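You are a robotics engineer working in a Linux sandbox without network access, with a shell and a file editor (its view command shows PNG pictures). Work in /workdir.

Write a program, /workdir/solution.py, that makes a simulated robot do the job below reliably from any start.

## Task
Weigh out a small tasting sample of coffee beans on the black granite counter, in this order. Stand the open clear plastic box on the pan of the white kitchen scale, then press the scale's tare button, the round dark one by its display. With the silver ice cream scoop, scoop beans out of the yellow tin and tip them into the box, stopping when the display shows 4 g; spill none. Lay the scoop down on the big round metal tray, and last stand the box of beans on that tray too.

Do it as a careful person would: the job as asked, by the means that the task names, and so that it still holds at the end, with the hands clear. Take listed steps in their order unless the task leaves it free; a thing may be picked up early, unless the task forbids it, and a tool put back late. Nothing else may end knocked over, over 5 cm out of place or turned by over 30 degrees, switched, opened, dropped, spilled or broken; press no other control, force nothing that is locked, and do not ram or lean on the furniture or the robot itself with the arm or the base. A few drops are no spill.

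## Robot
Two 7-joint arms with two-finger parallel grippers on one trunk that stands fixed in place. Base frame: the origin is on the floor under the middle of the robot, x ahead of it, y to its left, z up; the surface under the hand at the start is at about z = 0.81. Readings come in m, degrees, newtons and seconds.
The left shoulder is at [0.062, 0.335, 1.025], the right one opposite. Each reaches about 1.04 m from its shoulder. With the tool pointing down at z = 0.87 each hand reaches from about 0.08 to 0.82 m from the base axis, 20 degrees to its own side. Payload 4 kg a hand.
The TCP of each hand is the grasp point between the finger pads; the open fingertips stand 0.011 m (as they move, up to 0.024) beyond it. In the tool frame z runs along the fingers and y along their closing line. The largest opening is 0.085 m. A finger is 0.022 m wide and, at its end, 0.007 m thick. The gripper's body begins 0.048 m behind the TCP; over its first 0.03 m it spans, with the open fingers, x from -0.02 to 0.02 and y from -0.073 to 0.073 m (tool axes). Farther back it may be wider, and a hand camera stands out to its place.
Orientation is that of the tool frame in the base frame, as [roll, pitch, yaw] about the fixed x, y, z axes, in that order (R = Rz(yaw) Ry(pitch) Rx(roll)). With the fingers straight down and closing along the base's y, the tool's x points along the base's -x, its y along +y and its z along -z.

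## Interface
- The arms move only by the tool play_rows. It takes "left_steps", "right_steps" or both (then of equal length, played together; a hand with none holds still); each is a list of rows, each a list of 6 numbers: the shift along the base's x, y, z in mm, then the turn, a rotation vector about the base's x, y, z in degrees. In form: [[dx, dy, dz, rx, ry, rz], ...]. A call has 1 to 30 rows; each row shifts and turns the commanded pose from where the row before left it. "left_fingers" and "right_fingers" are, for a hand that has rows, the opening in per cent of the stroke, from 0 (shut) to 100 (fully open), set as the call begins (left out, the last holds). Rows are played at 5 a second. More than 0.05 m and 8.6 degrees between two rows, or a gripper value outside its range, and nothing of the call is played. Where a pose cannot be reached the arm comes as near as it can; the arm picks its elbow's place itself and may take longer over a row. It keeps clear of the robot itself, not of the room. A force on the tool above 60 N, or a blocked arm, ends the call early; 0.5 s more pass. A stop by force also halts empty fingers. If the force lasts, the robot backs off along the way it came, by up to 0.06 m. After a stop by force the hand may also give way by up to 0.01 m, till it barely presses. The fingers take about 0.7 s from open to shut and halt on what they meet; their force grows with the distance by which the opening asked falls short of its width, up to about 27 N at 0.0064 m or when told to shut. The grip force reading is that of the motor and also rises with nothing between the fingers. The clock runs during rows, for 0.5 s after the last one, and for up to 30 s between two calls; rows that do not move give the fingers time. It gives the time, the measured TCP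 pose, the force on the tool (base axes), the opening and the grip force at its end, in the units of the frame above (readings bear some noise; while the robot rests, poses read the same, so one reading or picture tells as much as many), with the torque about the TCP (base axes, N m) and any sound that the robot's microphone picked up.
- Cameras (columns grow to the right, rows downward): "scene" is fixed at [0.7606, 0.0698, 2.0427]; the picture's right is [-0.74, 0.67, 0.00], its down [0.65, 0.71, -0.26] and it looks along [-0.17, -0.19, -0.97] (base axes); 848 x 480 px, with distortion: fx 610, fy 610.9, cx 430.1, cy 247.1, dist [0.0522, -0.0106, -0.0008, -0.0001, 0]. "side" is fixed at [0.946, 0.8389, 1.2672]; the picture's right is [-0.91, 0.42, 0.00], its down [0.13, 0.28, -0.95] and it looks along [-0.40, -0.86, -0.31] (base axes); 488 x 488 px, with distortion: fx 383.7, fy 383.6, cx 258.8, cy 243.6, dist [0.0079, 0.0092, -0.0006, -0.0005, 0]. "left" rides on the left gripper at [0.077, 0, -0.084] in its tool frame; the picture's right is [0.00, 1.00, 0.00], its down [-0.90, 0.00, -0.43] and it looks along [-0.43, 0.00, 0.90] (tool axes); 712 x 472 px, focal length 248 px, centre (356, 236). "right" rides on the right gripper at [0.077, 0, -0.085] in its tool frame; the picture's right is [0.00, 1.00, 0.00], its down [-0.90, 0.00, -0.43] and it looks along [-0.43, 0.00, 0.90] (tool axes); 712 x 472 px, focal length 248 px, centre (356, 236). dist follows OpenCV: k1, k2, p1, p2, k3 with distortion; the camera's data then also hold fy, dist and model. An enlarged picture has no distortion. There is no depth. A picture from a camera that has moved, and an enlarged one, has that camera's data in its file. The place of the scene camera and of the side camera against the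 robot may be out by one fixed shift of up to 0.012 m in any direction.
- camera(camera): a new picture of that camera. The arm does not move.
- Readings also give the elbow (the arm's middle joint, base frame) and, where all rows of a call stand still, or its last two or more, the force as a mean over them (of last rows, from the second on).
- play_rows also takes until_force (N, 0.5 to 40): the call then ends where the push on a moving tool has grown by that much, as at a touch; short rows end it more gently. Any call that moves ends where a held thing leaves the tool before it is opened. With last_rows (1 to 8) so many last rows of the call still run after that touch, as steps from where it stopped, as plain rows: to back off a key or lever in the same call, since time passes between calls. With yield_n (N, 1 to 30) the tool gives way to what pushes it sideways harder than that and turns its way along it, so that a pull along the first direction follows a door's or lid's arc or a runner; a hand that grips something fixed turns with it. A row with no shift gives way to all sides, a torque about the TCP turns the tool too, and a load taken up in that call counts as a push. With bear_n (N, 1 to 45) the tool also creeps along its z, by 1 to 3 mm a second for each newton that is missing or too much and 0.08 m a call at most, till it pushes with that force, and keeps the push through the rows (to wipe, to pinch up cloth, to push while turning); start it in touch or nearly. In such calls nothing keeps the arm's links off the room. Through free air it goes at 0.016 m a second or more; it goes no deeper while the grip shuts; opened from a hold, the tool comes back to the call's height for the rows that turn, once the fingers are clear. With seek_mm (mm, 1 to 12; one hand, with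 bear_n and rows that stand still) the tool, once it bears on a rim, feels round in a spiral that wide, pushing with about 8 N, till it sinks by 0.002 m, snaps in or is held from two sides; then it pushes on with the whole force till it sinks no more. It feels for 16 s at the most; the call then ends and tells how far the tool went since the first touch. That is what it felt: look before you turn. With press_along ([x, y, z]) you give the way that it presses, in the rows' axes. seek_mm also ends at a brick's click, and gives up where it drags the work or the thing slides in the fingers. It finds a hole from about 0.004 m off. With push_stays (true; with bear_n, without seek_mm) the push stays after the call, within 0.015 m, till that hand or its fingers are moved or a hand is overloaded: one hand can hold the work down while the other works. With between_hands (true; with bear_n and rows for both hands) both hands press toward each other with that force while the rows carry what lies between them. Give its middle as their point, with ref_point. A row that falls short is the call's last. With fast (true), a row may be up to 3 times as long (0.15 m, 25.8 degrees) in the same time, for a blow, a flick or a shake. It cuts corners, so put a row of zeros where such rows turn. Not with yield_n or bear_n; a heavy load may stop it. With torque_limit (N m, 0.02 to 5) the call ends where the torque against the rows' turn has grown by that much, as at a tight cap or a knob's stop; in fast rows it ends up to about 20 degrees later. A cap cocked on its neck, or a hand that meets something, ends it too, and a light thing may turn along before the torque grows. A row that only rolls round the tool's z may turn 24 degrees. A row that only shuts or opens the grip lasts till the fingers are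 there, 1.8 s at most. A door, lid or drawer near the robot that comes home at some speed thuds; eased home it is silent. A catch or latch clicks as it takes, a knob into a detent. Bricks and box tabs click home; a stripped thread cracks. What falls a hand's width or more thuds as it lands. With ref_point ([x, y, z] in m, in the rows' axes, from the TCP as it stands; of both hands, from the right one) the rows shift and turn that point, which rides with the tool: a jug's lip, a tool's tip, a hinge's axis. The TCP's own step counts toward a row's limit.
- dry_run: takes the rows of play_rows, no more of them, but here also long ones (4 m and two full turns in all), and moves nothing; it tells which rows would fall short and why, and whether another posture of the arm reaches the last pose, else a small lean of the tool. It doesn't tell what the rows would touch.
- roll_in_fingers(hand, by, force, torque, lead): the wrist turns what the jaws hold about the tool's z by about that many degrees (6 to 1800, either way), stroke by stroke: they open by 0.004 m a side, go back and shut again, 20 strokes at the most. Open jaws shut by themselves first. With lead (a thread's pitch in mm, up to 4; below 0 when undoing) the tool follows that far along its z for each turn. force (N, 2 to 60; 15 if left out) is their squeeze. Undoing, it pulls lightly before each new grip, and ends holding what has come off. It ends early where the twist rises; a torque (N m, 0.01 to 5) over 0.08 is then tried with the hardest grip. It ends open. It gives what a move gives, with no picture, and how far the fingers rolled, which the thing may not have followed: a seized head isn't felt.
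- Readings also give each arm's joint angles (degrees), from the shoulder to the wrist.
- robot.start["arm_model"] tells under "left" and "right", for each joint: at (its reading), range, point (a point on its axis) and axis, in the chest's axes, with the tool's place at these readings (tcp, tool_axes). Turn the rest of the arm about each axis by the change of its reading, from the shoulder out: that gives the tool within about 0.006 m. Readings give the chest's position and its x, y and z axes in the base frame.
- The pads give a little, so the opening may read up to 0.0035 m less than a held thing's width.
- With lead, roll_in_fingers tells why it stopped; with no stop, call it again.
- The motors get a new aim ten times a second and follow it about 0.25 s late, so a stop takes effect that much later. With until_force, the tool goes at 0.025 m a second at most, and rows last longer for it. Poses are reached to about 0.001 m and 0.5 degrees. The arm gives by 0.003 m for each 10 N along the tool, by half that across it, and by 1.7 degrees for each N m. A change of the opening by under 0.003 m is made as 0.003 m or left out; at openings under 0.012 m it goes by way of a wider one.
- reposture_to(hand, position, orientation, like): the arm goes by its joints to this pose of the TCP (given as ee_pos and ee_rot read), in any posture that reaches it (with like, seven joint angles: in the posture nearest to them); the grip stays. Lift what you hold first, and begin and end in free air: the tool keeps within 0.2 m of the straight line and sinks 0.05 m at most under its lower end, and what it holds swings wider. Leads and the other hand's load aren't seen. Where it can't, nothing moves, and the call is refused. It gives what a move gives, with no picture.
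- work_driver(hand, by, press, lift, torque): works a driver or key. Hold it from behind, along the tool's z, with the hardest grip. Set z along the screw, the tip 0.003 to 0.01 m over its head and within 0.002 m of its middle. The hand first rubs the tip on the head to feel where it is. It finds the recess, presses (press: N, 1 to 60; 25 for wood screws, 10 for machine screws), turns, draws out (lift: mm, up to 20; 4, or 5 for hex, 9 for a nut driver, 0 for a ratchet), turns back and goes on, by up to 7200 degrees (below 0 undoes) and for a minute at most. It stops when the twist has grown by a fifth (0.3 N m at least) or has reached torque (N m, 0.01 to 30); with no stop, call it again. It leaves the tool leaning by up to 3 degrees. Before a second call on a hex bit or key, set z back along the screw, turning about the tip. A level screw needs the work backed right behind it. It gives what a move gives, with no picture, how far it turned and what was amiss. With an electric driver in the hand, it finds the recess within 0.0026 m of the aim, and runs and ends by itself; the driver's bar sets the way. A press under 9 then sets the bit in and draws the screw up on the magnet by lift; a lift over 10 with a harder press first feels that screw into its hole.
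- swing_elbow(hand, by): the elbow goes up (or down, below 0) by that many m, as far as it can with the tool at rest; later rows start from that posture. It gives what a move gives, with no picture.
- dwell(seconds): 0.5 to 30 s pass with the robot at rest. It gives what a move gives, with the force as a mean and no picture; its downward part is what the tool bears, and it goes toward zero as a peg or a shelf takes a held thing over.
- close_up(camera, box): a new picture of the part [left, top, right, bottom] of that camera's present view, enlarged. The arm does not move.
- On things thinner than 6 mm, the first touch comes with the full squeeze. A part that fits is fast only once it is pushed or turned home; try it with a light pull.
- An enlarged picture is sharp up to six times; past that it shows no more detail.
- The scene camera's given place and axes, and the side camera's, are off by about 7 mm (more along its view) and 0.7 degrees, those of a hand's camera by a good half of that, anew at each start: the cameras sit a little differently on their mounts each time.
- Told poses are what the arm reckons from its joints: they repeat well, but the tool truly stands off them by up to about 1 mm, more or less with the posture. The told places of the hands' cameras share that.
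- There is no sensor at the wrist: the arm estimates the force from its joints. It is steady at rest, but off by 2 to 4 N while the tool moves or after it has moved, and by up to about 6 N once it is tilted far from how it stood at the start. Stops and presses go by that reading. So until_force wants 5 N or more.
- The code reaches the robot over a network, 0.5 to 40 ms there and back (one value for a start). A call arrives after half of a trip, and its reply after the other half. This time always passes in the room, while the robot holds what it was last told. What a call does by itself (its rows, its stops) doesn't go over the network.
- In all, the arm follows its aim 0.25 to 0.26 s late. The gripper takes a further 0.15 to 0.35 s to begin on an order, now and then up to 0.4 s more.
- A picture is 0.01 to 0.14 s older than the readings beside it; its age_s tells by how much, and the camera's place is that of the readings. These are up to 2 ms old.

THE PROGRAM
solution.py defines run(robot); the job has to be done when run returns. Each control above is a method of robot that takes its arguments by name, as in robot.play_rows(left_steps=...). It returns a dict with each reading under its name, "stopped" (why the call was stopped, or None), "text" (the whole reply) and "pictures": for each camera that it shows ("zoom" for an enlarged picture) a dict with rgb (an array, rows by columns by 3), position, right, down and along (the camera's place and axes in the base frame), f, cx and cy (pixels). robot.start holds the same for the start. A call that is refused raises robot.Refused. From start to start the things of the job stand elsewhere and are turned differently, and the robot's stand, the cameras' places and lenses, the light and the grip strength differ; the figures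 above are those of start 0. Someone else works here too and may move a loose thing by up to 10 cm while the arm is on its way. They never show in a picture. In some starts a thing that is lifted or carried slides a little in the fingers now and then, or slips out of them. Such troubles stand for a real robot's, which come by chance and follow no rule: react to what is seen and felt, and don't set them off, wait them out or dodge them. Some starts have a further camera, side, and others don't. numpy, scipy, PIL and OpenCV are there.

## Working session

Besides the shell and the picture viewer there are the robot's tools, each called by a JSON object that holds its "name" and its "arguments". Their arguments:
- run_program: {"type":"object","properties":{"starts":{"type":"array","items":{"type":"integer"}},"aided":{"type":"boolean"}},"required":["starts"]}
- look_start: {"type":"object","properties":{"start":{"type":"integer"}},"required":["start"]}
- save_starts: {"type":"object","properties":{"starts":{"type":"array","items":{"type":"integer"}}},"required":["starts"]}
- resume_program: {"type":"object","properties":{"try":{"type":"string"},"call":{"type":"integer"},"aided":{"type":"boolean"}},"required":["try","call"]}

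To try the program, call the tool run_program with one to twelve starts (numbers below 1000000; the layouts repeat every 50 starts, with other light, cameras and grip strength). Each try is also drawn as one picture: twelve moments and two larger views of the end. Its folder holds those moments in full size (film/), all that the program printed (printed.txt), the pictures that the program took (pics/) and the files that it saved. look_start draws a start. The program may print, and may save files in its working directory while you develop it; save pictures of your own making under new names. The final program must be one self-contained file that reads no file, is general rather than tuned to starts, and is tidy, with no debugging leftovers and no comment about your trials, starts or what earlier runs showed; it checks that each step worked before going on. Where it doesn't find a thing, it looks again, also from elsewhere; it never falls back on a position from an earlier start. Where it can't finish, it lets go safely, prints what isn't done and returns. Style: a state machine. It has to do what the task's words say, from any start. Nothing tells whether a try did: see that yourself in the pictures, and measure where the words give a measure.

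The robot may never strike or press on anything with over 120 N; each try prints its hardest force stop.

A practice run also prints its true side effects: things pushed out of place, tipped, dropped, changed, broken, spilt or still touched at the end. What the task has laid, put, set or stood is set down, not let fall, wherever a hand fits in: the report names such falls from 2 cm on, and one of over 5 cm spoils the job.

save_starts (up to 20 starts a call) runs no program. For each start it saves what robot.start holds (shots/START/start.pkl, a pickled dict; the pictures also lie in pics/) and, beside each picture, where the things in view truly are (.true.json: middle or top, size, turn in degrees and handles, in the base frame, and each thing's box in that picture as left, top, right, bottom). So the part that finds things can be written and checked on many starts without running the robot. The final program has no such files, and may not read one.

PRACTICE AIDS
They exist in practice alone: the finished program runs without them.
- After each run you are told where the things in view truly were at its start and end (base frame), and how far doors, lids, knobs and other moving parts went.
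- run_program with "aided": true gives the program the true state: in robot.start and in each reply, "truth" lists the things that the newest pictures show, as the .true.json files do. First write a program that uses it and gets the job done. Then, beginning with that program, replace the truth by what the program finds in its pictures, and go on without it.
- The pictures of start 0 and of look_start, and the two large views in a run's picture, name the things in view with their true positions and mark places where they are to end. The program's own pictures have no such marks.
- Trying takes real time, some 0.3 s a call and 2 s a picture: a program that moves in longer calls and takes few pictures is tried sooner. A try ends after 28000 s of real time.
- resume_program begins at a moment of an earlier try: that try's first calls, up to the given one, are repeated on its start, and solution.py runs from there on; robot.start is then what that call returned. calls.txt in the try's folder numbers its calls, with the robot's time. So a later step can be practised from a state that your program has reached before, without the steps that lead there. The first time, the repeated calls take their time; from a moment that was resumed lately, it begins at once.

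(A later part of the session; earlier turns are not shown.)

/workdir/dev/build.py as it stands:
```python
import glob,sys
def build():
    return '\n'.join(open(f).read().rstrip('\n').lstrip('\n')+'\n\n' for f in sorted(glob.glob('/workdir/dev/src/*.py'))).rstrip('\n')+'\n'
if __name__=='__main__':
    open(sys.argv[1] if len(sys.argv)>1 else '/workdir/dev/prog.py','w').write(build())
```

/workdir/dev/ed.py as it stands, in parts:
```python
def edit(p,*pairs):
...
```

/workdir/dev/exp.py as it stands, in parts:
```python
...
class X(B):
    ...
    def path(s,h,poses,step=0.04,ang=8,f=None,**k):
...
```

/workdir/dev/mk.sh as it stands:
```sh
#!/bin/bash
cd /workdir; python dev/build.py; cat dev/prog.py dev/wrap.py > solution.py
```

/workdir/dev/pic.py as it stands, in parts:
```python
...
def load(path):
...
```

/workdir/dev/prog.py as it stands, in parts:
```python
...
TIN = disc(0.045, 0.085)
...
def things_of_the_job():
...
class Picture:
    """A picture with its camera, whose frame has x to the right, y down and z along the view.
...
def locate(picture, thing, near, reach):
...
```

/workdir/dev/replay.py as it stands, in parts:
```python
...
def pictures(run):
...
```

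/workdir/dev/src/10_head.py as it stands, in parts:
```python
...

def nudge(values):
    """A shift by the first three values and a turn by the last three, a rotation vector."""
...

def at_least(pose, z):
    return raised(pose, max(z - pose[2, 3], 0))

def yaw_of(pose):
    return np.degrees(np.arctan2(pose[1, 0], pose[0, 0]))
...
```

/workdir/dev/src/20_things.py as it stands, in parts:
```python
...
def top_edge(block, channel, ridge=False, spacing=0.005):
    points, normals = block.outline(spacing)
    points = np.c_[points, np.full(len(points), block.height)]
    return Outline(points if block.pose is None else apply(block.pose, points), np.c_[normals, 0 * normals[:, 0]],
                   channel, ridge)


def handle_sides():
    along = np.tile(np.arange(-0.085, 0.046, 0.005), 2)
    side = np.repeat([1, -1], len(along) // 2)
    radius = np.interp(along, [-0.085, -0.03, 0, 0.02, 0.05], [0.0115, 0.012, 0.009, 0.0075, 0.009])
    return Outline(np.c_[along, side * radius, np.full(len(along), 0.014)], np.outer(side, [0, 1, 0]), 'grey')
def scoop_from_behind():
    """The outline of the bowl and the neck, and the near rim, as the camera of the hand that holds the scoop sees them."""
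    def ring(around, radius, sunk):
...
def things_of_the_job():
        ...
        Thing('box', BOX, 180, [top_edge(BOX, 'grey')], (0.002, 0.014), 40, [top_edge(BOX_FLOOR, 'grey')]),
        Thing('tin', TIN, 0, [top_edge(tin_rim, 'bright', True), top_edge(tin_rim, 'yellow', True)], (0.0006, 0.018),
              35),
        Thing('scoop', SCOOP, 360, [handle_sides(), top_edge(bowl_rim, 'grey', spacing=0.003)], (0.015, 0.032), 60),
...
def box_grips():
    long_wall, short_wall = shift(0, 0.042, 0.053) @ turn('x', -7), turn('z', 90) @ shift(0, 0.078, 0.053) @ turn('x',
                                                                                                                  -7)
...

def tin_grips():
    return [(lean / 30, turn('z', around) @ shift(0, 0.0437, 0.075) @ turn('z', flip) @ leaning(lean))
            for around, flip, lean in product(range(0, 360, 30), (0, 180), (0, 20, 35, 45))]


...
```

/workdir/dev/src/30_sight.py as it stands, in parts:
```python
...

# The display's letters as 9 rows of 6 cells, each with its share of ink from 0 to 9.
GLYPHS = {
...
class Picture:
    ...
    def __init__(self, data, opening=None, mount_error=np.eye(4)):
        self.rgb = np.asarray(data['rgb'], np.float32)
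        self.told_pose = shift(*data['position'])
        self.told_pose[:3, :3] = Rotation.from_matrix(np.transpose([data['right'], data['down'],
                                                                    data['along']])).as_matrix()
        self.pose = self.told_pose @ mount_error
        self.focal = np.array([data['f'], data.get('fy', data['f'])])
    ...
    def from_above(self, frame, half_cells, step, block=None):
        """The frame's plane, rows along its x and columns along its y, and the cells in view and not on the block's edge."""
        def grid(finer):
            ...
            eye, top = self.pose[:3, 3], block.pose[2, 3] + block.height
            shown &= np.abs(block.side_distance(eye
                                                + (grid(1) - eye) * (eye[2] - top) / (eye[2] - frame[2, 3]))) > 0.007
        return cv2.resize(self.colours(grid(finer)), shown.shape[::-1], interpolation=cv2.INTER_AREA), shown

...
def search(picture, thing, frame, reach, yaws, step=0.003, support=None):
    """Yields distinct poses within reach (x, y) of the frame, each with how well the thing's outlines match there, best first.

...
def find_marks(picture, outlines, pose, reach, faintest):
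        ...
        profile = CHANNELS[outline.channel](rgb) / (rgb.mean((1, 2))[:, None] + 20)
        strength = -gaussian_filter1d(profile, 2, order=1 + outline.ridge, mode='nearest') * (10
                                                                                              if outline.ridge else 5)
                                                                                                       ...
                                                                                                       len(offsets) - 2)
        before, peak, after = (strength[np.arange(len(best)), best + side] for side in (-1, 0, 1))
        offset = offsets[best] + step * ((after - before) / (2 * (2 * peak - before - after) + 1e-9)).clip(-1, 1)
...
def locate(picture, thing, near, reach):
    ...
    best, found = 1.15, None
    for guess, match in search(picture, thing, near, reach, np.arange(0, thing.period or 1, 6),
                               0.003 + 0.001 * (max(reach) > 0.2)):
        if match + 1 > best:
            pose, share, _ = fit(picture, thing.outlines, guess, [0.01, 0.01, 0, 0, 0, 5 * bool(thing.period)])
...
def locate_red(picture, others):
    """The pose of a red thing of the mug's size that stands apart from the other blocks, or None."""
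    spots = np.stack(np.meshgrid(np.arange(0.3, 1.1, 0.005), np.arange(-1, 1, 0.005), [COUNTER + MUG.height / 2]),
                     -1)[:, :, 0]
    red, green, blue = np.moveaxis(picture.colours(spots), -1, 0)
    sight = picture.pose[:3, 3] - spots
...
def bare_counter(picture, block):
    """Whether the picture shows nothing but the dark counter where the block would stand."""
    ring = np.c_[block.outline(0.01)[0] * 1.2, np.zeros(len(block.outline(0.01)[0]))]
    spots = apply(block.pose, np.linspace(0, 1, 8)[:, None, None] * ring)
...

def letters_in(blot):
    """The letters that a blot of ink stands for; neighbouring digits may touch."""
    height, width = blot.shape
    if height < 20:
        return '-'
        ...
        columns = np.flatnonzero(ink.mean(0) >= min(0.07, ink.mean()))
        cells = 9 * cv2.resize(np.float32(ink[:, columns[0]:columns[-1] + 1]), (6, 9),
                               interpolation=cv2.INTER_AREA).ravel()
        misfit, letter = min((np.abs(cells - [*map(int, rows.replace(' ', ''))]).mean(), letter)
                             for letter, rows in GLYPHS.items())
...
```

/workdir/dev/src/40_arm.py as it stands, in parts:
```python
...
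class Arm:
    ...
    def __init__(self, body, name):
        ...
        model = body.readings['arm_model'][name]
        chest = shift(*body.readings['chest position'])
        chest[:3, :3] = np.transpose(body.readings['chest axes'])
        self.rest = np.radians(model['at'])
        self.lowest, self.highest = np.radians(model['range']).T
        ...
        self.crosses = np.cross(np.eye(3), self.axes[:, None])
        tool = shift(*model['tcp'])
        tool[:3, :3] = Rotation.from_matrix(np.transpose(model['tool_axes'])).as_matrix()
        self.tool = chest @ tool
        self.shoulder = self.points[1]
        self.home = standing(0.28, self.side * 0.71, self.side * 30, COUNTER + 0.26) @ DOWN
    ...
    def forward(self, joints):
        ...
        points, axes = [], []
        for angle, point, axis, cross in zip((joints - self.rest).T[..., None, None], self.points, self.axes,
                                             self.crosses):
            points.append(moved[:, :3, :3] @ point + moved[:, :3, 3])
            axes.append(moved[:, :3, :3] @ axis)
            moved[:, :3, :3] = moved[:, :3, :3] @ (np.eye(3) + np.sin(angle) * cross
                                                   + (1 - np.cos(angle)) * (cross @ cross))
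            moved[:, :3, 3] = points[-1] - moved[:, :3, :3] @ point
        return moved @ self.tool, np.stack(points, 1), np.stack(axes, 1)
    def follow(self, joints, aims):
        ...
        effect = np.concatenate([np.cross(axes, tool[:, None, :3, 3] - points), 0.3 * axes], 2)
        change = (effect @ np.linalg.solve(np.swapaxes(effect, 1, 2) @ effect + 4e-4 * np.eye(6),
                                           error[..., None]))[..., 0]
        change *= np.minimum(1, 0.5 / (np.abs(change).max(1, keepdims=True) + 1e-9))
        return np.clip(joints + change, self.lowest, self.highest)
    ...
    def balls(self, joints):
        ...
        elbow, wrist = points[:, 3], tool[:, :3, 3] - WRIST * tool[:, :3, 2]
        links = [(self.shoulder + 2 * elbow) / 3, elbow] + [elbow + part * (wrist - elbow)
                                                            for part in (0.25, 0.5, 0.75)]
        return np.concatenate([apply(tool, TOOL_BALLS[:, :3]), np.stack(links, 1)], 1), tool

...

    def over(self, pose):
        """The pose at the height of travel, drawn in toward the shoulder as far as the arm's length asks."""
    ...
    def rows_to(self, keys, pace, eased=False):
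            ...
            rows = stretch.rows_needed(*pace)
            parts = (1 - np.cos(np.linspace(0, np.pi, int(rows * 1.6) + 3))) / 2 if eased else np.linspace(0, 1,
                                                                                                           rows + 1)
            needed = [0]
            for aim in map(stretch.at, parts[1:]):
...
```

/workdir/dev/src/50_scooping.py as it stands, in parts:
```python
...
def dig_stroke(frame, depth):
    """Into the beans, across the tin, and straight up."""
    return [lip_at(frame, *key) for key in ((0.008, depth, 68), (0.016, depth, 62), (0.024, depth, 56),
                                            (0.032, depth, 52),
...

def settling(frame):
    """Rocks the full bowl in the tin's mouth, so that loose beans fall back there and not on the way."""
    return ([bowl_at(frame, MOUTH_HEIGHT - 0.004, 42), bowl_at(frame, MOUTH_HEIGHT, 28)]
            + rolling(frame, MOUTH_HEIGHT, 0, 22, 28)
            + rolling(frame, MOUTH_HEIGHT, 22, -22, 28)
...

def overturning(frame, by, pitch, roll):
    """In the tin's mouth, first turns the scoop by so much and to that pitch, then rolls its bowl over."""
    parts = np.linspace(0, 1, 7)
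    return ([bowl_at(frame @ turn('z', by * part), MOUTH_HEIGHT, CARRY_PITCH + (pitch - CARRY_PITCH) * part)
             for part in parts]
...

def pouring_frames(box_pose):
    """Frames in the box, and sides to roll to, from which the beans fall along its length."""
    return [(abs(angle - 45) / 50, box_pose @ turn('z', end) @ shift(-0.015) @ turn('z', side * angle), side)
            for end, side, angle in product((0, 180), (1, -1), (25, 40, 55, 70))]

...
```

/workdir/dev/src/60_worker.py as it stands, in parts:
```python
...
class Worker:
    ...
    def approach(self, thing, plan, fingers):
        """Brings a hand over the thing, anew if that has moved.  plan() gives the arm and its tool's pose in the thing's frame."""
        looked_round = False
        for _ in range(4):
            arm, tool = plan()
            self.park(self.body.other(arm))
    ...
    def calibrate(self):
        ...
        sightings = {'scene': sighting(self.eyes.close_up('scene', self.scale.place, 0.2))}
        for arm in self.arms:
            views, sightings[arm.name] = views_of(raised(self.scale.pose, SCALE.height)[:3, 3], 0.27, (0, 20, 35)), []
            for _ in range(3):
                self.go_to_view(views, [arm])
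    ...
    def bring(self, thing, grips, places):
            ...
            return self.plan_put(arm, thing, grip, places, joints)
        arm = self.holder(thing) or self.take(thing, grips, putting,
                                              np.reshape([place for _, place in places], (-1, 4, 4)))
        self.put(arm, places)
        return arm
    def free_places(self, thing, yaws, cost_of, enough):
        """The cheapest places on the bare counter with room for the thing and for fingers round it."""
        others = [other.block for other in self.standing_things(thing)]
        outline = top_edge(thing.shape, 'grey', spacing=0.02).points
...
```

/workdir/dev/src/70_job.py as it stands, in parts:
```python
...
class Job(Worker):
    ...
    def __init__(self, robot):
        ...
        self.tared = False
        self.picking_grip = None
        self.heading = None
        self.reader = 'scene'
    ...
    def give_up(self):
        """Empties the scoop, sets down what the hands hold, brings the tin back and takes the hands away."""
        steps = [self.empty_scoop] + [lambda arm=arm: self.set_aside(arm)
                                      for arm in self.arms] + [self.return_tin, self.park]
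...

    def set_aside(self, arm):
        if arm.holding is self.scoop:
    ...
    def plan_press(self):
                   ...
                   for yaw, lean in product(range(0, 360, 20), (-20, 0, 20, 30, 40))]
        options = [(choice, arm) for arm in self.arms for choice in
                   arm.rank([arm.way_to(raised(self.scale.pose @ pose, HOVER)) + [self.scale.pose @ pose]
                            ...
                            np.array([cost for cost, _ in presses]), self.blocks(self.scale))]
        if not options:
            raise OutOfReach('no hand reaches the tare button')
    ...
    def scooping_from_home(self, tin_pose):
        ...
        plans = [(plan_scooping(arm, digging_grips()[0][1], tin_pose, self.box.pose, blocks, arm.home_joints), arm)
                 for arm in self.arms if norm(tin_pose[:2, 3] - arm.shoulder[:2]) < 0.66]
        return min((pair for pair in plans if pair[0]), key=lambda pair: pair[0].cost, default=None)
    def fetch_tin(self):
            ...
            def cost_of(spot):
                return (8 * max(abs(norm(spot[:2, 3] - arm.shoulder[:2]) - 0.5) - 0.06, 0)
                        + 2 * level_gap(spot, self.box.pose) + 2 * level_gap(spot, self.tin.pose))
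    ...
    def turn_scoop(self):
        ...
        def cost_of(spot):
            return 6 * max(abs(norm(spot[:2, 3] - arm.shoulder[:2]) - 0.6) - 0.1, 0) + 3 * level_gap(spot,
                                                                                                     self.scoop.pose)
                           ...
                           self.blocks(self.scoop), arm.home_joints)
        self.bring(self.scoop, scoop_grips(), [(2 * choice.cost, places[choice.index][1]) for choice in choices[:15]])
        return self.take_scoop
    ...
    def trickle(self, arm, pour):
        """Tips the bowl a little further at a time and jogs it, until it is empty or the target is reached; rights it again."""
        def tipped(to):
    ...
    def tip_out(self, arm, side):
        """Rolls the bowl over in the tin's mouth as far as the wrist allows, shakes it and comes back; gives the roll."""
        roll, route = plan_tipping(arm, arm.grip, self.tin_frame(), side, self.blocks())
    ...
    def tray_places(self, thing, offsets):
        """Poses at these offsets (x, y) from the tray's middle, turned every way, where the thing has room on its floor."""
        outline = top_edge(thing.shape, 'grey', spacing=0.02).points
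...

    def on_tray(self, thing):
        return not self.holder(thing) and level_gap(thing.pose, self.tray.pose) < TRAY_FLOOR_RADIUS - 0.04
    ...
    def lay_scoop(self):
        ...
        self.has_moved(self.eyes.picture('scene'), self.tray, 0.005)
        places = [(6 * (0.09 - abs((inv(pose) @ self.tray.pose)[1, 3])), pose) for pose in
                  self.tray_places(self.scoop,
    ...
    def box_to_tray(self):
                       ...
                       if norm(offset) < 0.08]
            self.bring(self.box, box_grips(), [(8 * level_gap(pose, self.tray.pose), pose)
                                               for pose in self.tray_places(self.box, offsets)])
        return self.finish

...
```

```bash
cd /workdir/dev; python - <<'E'
from ed import edit
edit('src/20_things.py',
 (("    points = np.c_[points, np.full(len(points), block.height)]","\n\n\ndef handle_sides"),
  '''    points = np.c_[points, np.full(len(points), block.height)]
    if block.pose is not None:
        points = apply(block.pose, points)
    return Outline(points, np.c_[normals, 0 * normals[:, 0]], channel, ridge)'''),
 ('''"""The outline of the bowl and the neck, and the near rim, as the camera of the hand that holds the scoop sees them."""''',
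  '''"""The outline of the bowl and the neck, and the near rim, as the camera of the holding hand sees them."""'''),
 ('''top_edge(tin_rim, 'yellow', True)], (0.0006, 0.018),
              35),''','''top_edge(tin_rim, 'yellow', True)],
              (0.0006, 0.018), 35),'''),
 (("    long_wall, short_wall = ","\n\n\ndef tin_grips"),
  '''    walls = [(0, shift(0, 0.042, 0.053)), (1.5, turn('z', 90) @ shift(0, 0.078, 0.053))]
    return [(cost + abs(lean) / 60, turn('z', half) @ wall @ turn('x', -7) @ turn('z', flip) @ leaning(lean))
            for (cost, wall), half, flip, lean in product(walls, (0, 180), (0, 180), (-20, 0, 20, 35, 48))]'''))
edit('src/10_head.py', ('''def nudge(values):''','''def framed(origin, axes):
    """The pose with this origin and these x, y and z axes."""
    pose = shift(*origin)
    pose[:3, :3] = Rotation.from_matrix(np.transpose(axes)).as_matrix()
    return pose


def nudge(values):'''),
 ('''def at_least(pose, z):''','''def counter_grid(xs, ys, height=0.0):
    return np.stack(np.meshgrid(xs, ys, [COUNTER + height]), -1)[:, :, 0]


def at_least(pose, z):'''))
s=open('src/10_head.py').read()
a=s.index('def counter_grid'); b=s.index('def at_least'); blk=s[a:b]; s=s[:a]+s[b:]
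s=s.replace('def yaw_of',blk+'def yaw_of'); open('src/10_head.py','w').write(s)
edit('src/30_sight.py',
 (("        self.told_pose = shift(*data['position'])","        self.pose = self.told_pose"),
  "        self.told_pose = framed(data['position'], [data['right'], data['down'], data['along']])\n"),
 ('''"""The frame's plane, rows along its x and columns along its y, and the cells in view and not on the block's edge."""''',
  '''"""The frame's plane, rows along its x and columns along its y, and the cells in view off the block's edge."""'''),
 (("            shown &= np.abs(block.side_distance(eye","        return cv2.resize"),
  '''            at_its_top = eye + (grid(1) - eye) * (eye[2] - top) / (eye[2] - frame[2, 3])
            shown &= np.abs(block.side_distance(at_its_top)) > 0.007
'''),
 ('''"""Yields distinct poses within reach (x, y) of the frame, each with how well the thing's outlines match there, best first.''',
  '''"""Yields distinct poses within reach (x, y) of the frame, with how well the thing's outlines match, best first.'''),
 (("        strength = -gaussian_filter1d","        before, peak, after"),
  '''        strength = -5 * (1 + outline.ridge) * gaussian_filter1d(profile, 2, order=1 + outline.ridge, mode='nearest')
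        peaks = (strength > np.roll(strength, 1, 1)) & (strength >= np.roll(strength, -1, 1))
        nearness = (np.abs(offsets) <= reach) * (1 - 0.5 * (offsets / reach) ** 2)
        best = (peaks * np.sqrt(strength.clip(0)) * nearness).argmax(1).clip(1, len(offsets) - 2)
'''),
 (("    for guess, match in search(picture, thing, near, reach, np.arange","        if match + 1"),
  '''    step = 0.004 if max(reach) > 0.2 else 0.003
    for guess, match in search(picture, thing, near, reach, np.arange(0, thing.period or 1, 6), step):
'''),
 (("    spots = np.stack(np.meshgrid(np.arange(0.3, 1.1","    red, green, blue"),
  "    spots = counter_grid(np.arange(0.3, 1.1, 0.005), np.arange(-1, 1, 0.005), MUG.height / 2)\n"),
 (("    ring = np.c_[block.outline(0.01)","\n\n\ndef letters_in"),
  '''    ring = np.pad(1.2 * block.outline(0.01)[0], [(0, 0), (0, 1)])
    spots = apply(block.pose, np.linspace(0, 1, 8)[:, None, None] * ring)
    dark = np.median(picture.colours(counter_grid(np.arange(0.45, 0.9, 0.02), np.arange(-0.5, 0.5, 0.02))))
    return picture.shows(spots).all() and (picture.colours(spots).max(-1) > 1.6 * dark + 15).mean() < 0.02'''),
 (("        cells = 9 * cv2.resize","        misfit, letter"),
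  '''        trimmed = np.float32(ink[:, columns[0]:columns[-1] + 1])
        cells = 9 * cv2.resize(trimmed, (6, 9), interpolation=cv2.INTER_AREA).ravel()
'''))
edit('src/40_arm.py',
 (("        chest = shift(*body.readings","        self.rest ="),
  "        chest = framed(body.readings['chest position'], body.readings['chest axes'])\n"),
 (("        tool = shift(*model['tcp'])","        self.shoulder"),
  "        self.tool = chest @ framed(model['tcp'], model['tool_axes'])\n"),
 (("        for angle, point, axis, cross in zip","            points.append"),
  '''        angles = (joints - self.rest).T[..., None, None]
        for angle, point, axis, cross in zip(angles, self.points, self.axes, self.crosses):
'''),
 (("            moved[:, :3, :3] = moved[:, :3, :3] @ (np.eye(3)","            moved[:, :3, 3] = points"),
  '''            rotation = np.eye(3) + np.sin(angle) * cross + (1 - np.cos(angle)) * (cross @ cross)
            moved[:, :3, :3] = moved[:, :3, :3] @ rotation
'''),
 (("        change = (effect @ np.linalg.solve","        change *= "),
  '''        damped = np.swapaxes(effect, 1, 2) @ effect + 4e-4 * np.eye(6)
        change = (effect @ np.linalg.solve(damped, error[..., None]))[..., 0]
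'''),
 (("        links = [(self.shoulder + 2 * elbow)","        return np.concatenate([apply(tool"),
  '''        links = [(self.shoulder + 2 * elbow) / 3] + [elbow + part * (wrist - elbow) for part in (0, 0.25, 0.5, 0.75)]
'''),
 (("            parts = (1 - np.cos(np.linspace","            needed = [0]"),
  '''            parts = np.linspace(0, 1, rows + 1)
            if eased:
                parts = (1 - np.cos(np.linspace(0, np.pi, int(rows * 1.6) + 3))) / 2
'''))
edit('src/50_scooping.py',
 (("    return [lip_at(frame, *key) for key in ((0.008","\n\n\ndef settling"),
  '''    keys = [(0.008, depth, 68), (0.016, depth, 62), (0.024, depth, 56), (0.032, depth, 52), (0.032, 0.052, 50)]
    return [lip_at(frame, *key) for key in keys]'''),
 (("    return ([bowl_at(frame, MOUTH_HEIGHT - 0.004","\n\n\ndef overturning"),
  '''    return [bowl_at(frame, MOUTH_HEIGHT - 0.004, 42), bowl_at(frame, MOUTH_HEIGHT, 28),
            *rolling(frame, MOUTH_HEIGHT, 0, 22, 28), *rolling(frame, MOUTH_HEIGHT, 22, -22, 28),
            bowl_at(frame, MOUTH_HEIGHT, 32, -10), bowl_at(frame, MOUTH_HEIGHT)]'''),
 (("    parts = np.linspace(0, 1, 7)","\n\n\ndef pouring_frames"),
  '''    keys = chain(np.linspace((0, CARRY_PITCH, 0), (by, pitch, 0), 7), np.linspace((by, pitch, 0), (by, pitch, roll), 7)[1:])
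    return [bowl_at(frame @ turn('z', yaw), MOUTH_HEIGHT, *angles) for yaw, *angles in keys]'''.replace(
  "    keys = chain(np.linspace((0, CARRY_PITCH, 0), (by, pitch, 0), 7), np.linspace((by, pitch, 0), (by, pitch, roll), 7)[1:])",
  "    upright, turned, rolled = (0, CARRY_PITCH, 0), (by, pitch, 0), (by, pitch, roll)\n    keys = [*np.linspace(upright, turned, 6, endpoint=False), *np.linspace(turned, rolled, 7)]")))
edit('src/60_worker.py',
 ('''"""Brings a hand over the thing, anew if that has moved.  plan() gives the arm and its tool's pose in the thing's frame."""''',
  '''"""Brings a hand over the thing, anew if that has moved.

        plan() gives the arm, and its tool's pose in the thing's frame.
        """'''),
 (("        arm = self.holder(thing) or self.take(thing","        self.put(arm, places)"),
  '''        poses = np.reshape([place for _, place in places], (-1, 4, 4))
        arm = self.holder(thing) or self.take(thing, grips, putting, poses)
'''),
 (("        others = [other.block for other in self.standing_things(thing)]",None),
  '''        def is_free(pose):
            return (all(block.side_distance(apply(pose, outline)).min() > 0.015 + block.height / 2 for block in others)
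                    and bare_counter(self.overview, thing.shape.at(pose)))
        others = [other.block for other in self.standing_things(thing)]
        outline = top_edge(thing.shape, 'grey', spacing=0.02).points
        spots = [standing(x, y) for x, y in product(np.arange(0.4, 0.85, 0.035), np.arange(-0.7, 0.71, 0.035))]
        places = []
        for spot in sorted(spots, key=cost_of):
            if len(places) < enough and all(level_gap(spot, place) > 0.045 for _, place in places):
                places += [(cost_of(spot), pose) for pose in (spot @ turn('z', yaw) for yaw in yaws) if is_free(pose)]
        return places
'''))
edit('src/70_job.py',
 (("        steps = [self.empty_scoop] + [lambda","            try:"),
  "        for step in (self.empty_scoop, self.free_hands, self.return_tin, self.park):\n"),
 (("    def set_aside(self, arm):","    # The display"),
  '''    def free_hands(self):
        """Sets what the hands hold down on the counter nearby."""
        for arm in self.arms:
            if arm.holding is self.scoop:
                self.lift_bowl(arm)
            if arm.holding:
                here = arm.pose
                places = self.free_places(arm.holding, range(0, 360, 30), lambda spot: 4 * level_gap(spot, here), 120)
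                self.put(arm, places, self.undo_sag(arm))

'''),
 ('''        for arm in self.arms:
            self.set_aside(arm)
''','''        self.free_hands()
'''),
 (("        options = [(choice, arm) for arm in self.arms for choice in","        if not options:"),
  '''        aims, costs = [self.scale.pose @ pose for _, pose in presses], np.array([cost for cost, _ in presses])
        options = []
        for arm in self.arms:
            routes = [arm.way_to(raised(aim, HOVER)) + [aim] for aim in aims]
            options += [(choice, arm) for choice in arm.rank(routes, costs, self.blocks(self.scale))]
'''),
 (("                return (8 * max(abs(norm(spot","            spots = "),
  '''                return (8 * arm.strain(spot, 0.44, 0.56)
                        + 2 * level_gap(spot, self.box.pose) + 2 * level_gap(spot, self.tin.pose))
'''),
 ("for arm in self.arms if norm(tin_pose[:2, 3] - arm.shoulder[:2]) < 0.66]","for arm in self.arms if not arm.strain(tin_pose, 0, 0.66)]"),
 (("            return 6 * max(abs(norm(spot","        self.bring(self.scoop, scoop_grips(), [(2"),
  '''            return 6 * arm.strain(spot, 0.5, 0.7) + 3 * level_gap(spot, self.scoop.pose)
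        places = self.free_places(self.scoop, range(0, 360, 20), cost_of, 120)
        routes = [arm.way_to(pose @ grip, arm.home_joints) for _, pose in places]
        choices = arm.rank(routes, np.array([cost for cost, _ in places]), self.blocks(self.scoop), arm.home_joints)
'''),
 ('''"""Tips the bowl a little further at a time and jogs it, until it is empty or the target is reached; rights it again."""''',
  '''"""Tips and jogs the bowl a little at a time, until it is empty or the target is reached; rights it again."""'''),
 ('''"""Rolls the bowl over in the tin's mouth as far as the wrist allows, shakes it and comes back; gives the roll."""''',
  '''"""Rolls the bowl over in the tin's mouth, shakes it and comes back; gives how far the wrist could roll."""'''),
 (('''        """Poses at these offsets (x, y)''',"    def on_tray"),
  '''        """Poses at these offsets (x, y) from the tray's middle, turned every way, where the thing has room."""
        def has_room(pose):
            points = apply(pose, outline)
            return (norm((points - self.tray.place)[:, :2], axis=1).max() < TRAY_FLOOR_RADIUS
                    and all(block.side_distance(points).min() > 0.02 for block in self.blocks(thing, self.tray)))
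        outline = top_edge(thing.shape, 'grey', spacing=0.02).points
        poses = [standing(*self.tray.place[:2], yaw, COUNTER + TRAY_FLOOR) @ shift(*offset)
                 for yaw, offset in product(range(0, 360, 20), offsets)]
        return list(filter(has_room, poses))

'''),
 (("        places = [(6 * (0.09 - abs","        self.picking_grip = None\n        if not self.on_tray"),
  '''        offsets = list(product((0, -0.03, -0.055), (-0.09, -0.06, -0.03, 0.03, 0.06, 0.09)))
        places = [(6 * (0.09 - abs((inv(pose) @ self.tray.pose)[1, 3])), pose)
                  for pose in self.tray_places(self.scoop, offsets)]
        arm = self.holder(self.scoop)
        if arm:
            sag = self.undo_sag(arm)
            try:
                self.put(arm, places, sag)
            except OutOfReach:
                def cost_of(spot):
                    return 8 * self.body.other(arm).strain(spot, 0, 0.65) + level_gap(spot, self.tray.pose)
                self.put(arm, self.free_places(self.scoop, range(0, 360, 30), cost_of, 150), sag)
'''),
 (("            self.bring(self.box, box_grips(), [(8 * level_gap","        return self.finish"),
  '''            places = [(8 * level_gap(pose, self.tray.pose), pose) for pose in self.tray_places(self.box, offsets)]
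            self.bring(self.box, box_grips(), places)
'''))
edit('src/40_arm.py',('''    def over(self, pose):''','''    def strain(self, pose, near, far):
        """How far the pose lies outside this range of level distances from the shoulder."""
        distance = norm(pose[:2, 3] - self.shoulder[:2])
        return max(near - distance, distance - far, 0)

    def over(self, pose):'''))
E
cd ..; python dev/build.py; awk 'length>120 {print FNR": "$0}' dev/prog.py; wc -l dev/prog.py
python - <<'E'
import ast,re,collections
s=open('/workdir/dev/prog.py').read(); t=ast.parse(s)
names=collections.Counter(n.id for n in ast.walk(t) if isinstance(n,ast.Name) and isinstance(n.ctx,ast.Load))+collections.Counter(n.attr for n in ast.walk(t) if isinstance(n,ast.Attribute) and isinstance(n.ctx,ast.Load))
defs={n.name for n in ast.walk(t) if isinstance(n,(ast.FunctionDef,ast.ClassDef))}|{n.id for n in ast.walk(t) if isinstance(n,ast.Name) and isinstance(n.ctx,ast.Store)}|{n.attr for n in ast.walk(t) if isinstance(n,ast.Attribute) and isinstance(n.ctx,ast.Store)}|{(a.asname or a.name) for n in ast.walk(t) if isinstance(n,(ast.Import,ast.ImportFrom)) for a in n.names}
print('unused',[d for d in defs if not names[d]])
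import builtins
args={a.arg for n in ast.walk(t) if isinstance(n,ast.arguments) for a in n.args+n.kwonlyargs+[x for x in (n.vararg,n.kwarg) if x]}|{n.name for n in ast.walk(t) if isinstance(n,ast.ExceptHandler)}
print('undefined',{n.id for n in ast.walk(t) if isinstance(n,ast.Name)}-defs-args-set(dir(builtins)))
E
(OMP_NUM_THREADS=1 timeout 560 python dev/fake.py $(seq 0 2 29) > /tmp/fe2.txt 2>&1 &) ; OMP_NUM_THREADS=1 timeout 560 python dev/fake.py $(seq 1 2 29) > /tmp/fo2.txt 2>&1; sleep 15; diff <(cat /tmp/fe.txt /tmp/fo.txt | sed 's/ t .* head/ /') <(cat /tmp/fe2.txt /tmp/fo2.txt | sed 's/ t .* head/ /') | cut -c1-250; grep -c Done /tmp/fe2.txt /tmp/fo2.txt
```

```text
1788 dev/prog.py
unused ['_', 'lid']
undefined set()
2c2
< 2  -75 l:box(0.60 0.11) [occl x] [occl pour] roll1:115 roll-1:115 l:scoop(0.75 -0.42) r:box(0.82 -0.37) !Done.
---
> 2  -60 l:box(0.60 0.11) [occl x] [occl pour] roll1:115 roll-1:115 l:scoop(0.75 -0.42) r:box(0.82 -0.37) !Done.
4c4
< 6  45 r:box(0.60 -0.07) [occl x] l:scoop(0.68 0.21) roll1:115 roll-1:115 l:scoop(0.68 -0.31) r:scoop(0.78 -0.49) r:box(0.77 -0.62) !Done.
---
> 6  -90 r:box(0.60 -0.07) [occl x] l:scoop(0.68 0.21) roll1:115 roll-1:115 l:scoop(0.54 -0.45) r:scoop(0.72 -0.56) r:box(0.80 -0.52) !Done.
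6c6
< 10  60 l:box(0.60 0.07) [occl x] [occl pour] roll1:115 roll-1:115 l:scoop(0.58 0.42) roll1:115 roll-1:115 l:scoop(0.89 -0.21) r:box(0.82 -0.32) !Done.
---
> 10  45 l:box(0.60 0.07) [occl x] [occl pour] roll1:115 roll-1:115 l:scoop(0.58 0.42) roll1:115 roll-1:115 l:scoop(0.89 -0.21) r:box(0.82 -0.32) !Done.
/tmp/fe2.txt:15
/tmp/fo2.txt:15
```

```bash
cd /workdir; cat > /tmp/ab.py <<'E'
import sys,pickle,importlib.util,re,numpy as np
sys.path.insert(0,'/workdir/dev'); sys.path.insert(0,'/tmp')
import prog as A, before as B
from replay import pictures,spots
from pic import load
worst=0
for n in (0,5,10,19):
    st=pickle.load(open(f'/workdir/shots/{n}/start.pkl','rb')); R=[]
    for M in (A,B):
        p=M.Picture(st['pictures']['scene']); r=[]
        T=M.things_of_the_job()
        for t in T[:6]:
            q=M.locate(p,t,M.COUNTER_MIDDLE,M.COUNTER_REACH); r.append(np.zeros((4,4)) if q is None else q)
        q=M.locate_red(p,[]); r.append(np.zeros((4,4)) if q is None else q)
        r.append(np.array([M.bare_counter(p,M.TIN.at(M.standing(x,y))) for x in (0.45,0.55,0.65,0.8) for y in (-0.5,-0.1,0.2,0.5)],float).reshape(4,4))
        r+= [g for _,g in M.box_grips()]+M.overturning(M.standing(.5,.2,30),45,48,-100)+M.settling(M.standing(.5,.2,30))+M.dig_stroke(M.standing(.5,.2,30),0.02)
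        R.append(np.array(r))
    print(n,np.abs(R[0]-R[1]).max())
run='runs/021_start71'; P=pictures(run); sc=[s[4] for s in spots(run) if s[2]=='scale' and s[4]][-1]
cs=[int(re.match(r'\[(\d+)',l)[1]) for l in open(run+'/printed.txt') if '  display' in l][::6]
print([[M.read_display(M.Picture(load(P[c])),M.standing(*sc)) for c in cs] for M in (A,B)])
E
python /tmp/ab.py; dev/mk.sh; cp solution.py dev/sol_022.py
```

```text
0 2.220446049250313e-16
5 2.220446049250313e-16
10 2.220446049250313e-16
19 2.220446049250313e-16
[[None, None, None, None, None, None, None, None, None, None, None], [None, None, None, None, None, None, None, None, None, None, None]]
```

```bash
cd /workdir; cat > /tmp/ab2.py <<'E'
import sys,re,numpy as np
sys.path.insert(0,'/workdir/dev'); sys.path.insert(0,'/tmp')
import prog as A, before as B
from replay import pictures,spots,mounts
from pic import load
for run in ('runs/021_start71','runs/021_start78'):
  P=pictures(run); sc=[s[4] for s in spots(run) if s[2]=='scale' and s[4]][-1]; Mt=mounts(run)
  L=[l for l in open(run+'/printed.txt') if '  display' in l][::7]
  def pic(M,l):
    d=load(P[int(re.match(r'\[(\d+)',l)[1])]); cam='scene' if 'scene' in l else 'right'
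    return M.Picture(d,None,Mt[cam])
  print([l.split()[-1] for l in L]); print([[M.read_display(pic(M,l),M.standing(*sc)) for l in L] for M in (A,B)])
E
python /tmp/ab2.py
```

```text
['None', '0', '0', '0', '0', '2', '2', '3', '4']
[[None, 0, 0, 0, 0, 2, 2, 3, 4], [None, 0, 0, 0, 0, 2, 2, 3, 4]]
['None', '0', '2', '2', '3', '4']
[[None, 0, 2, 2, 3, 4], [None, 0, 2, 2, 3, 4]]
```

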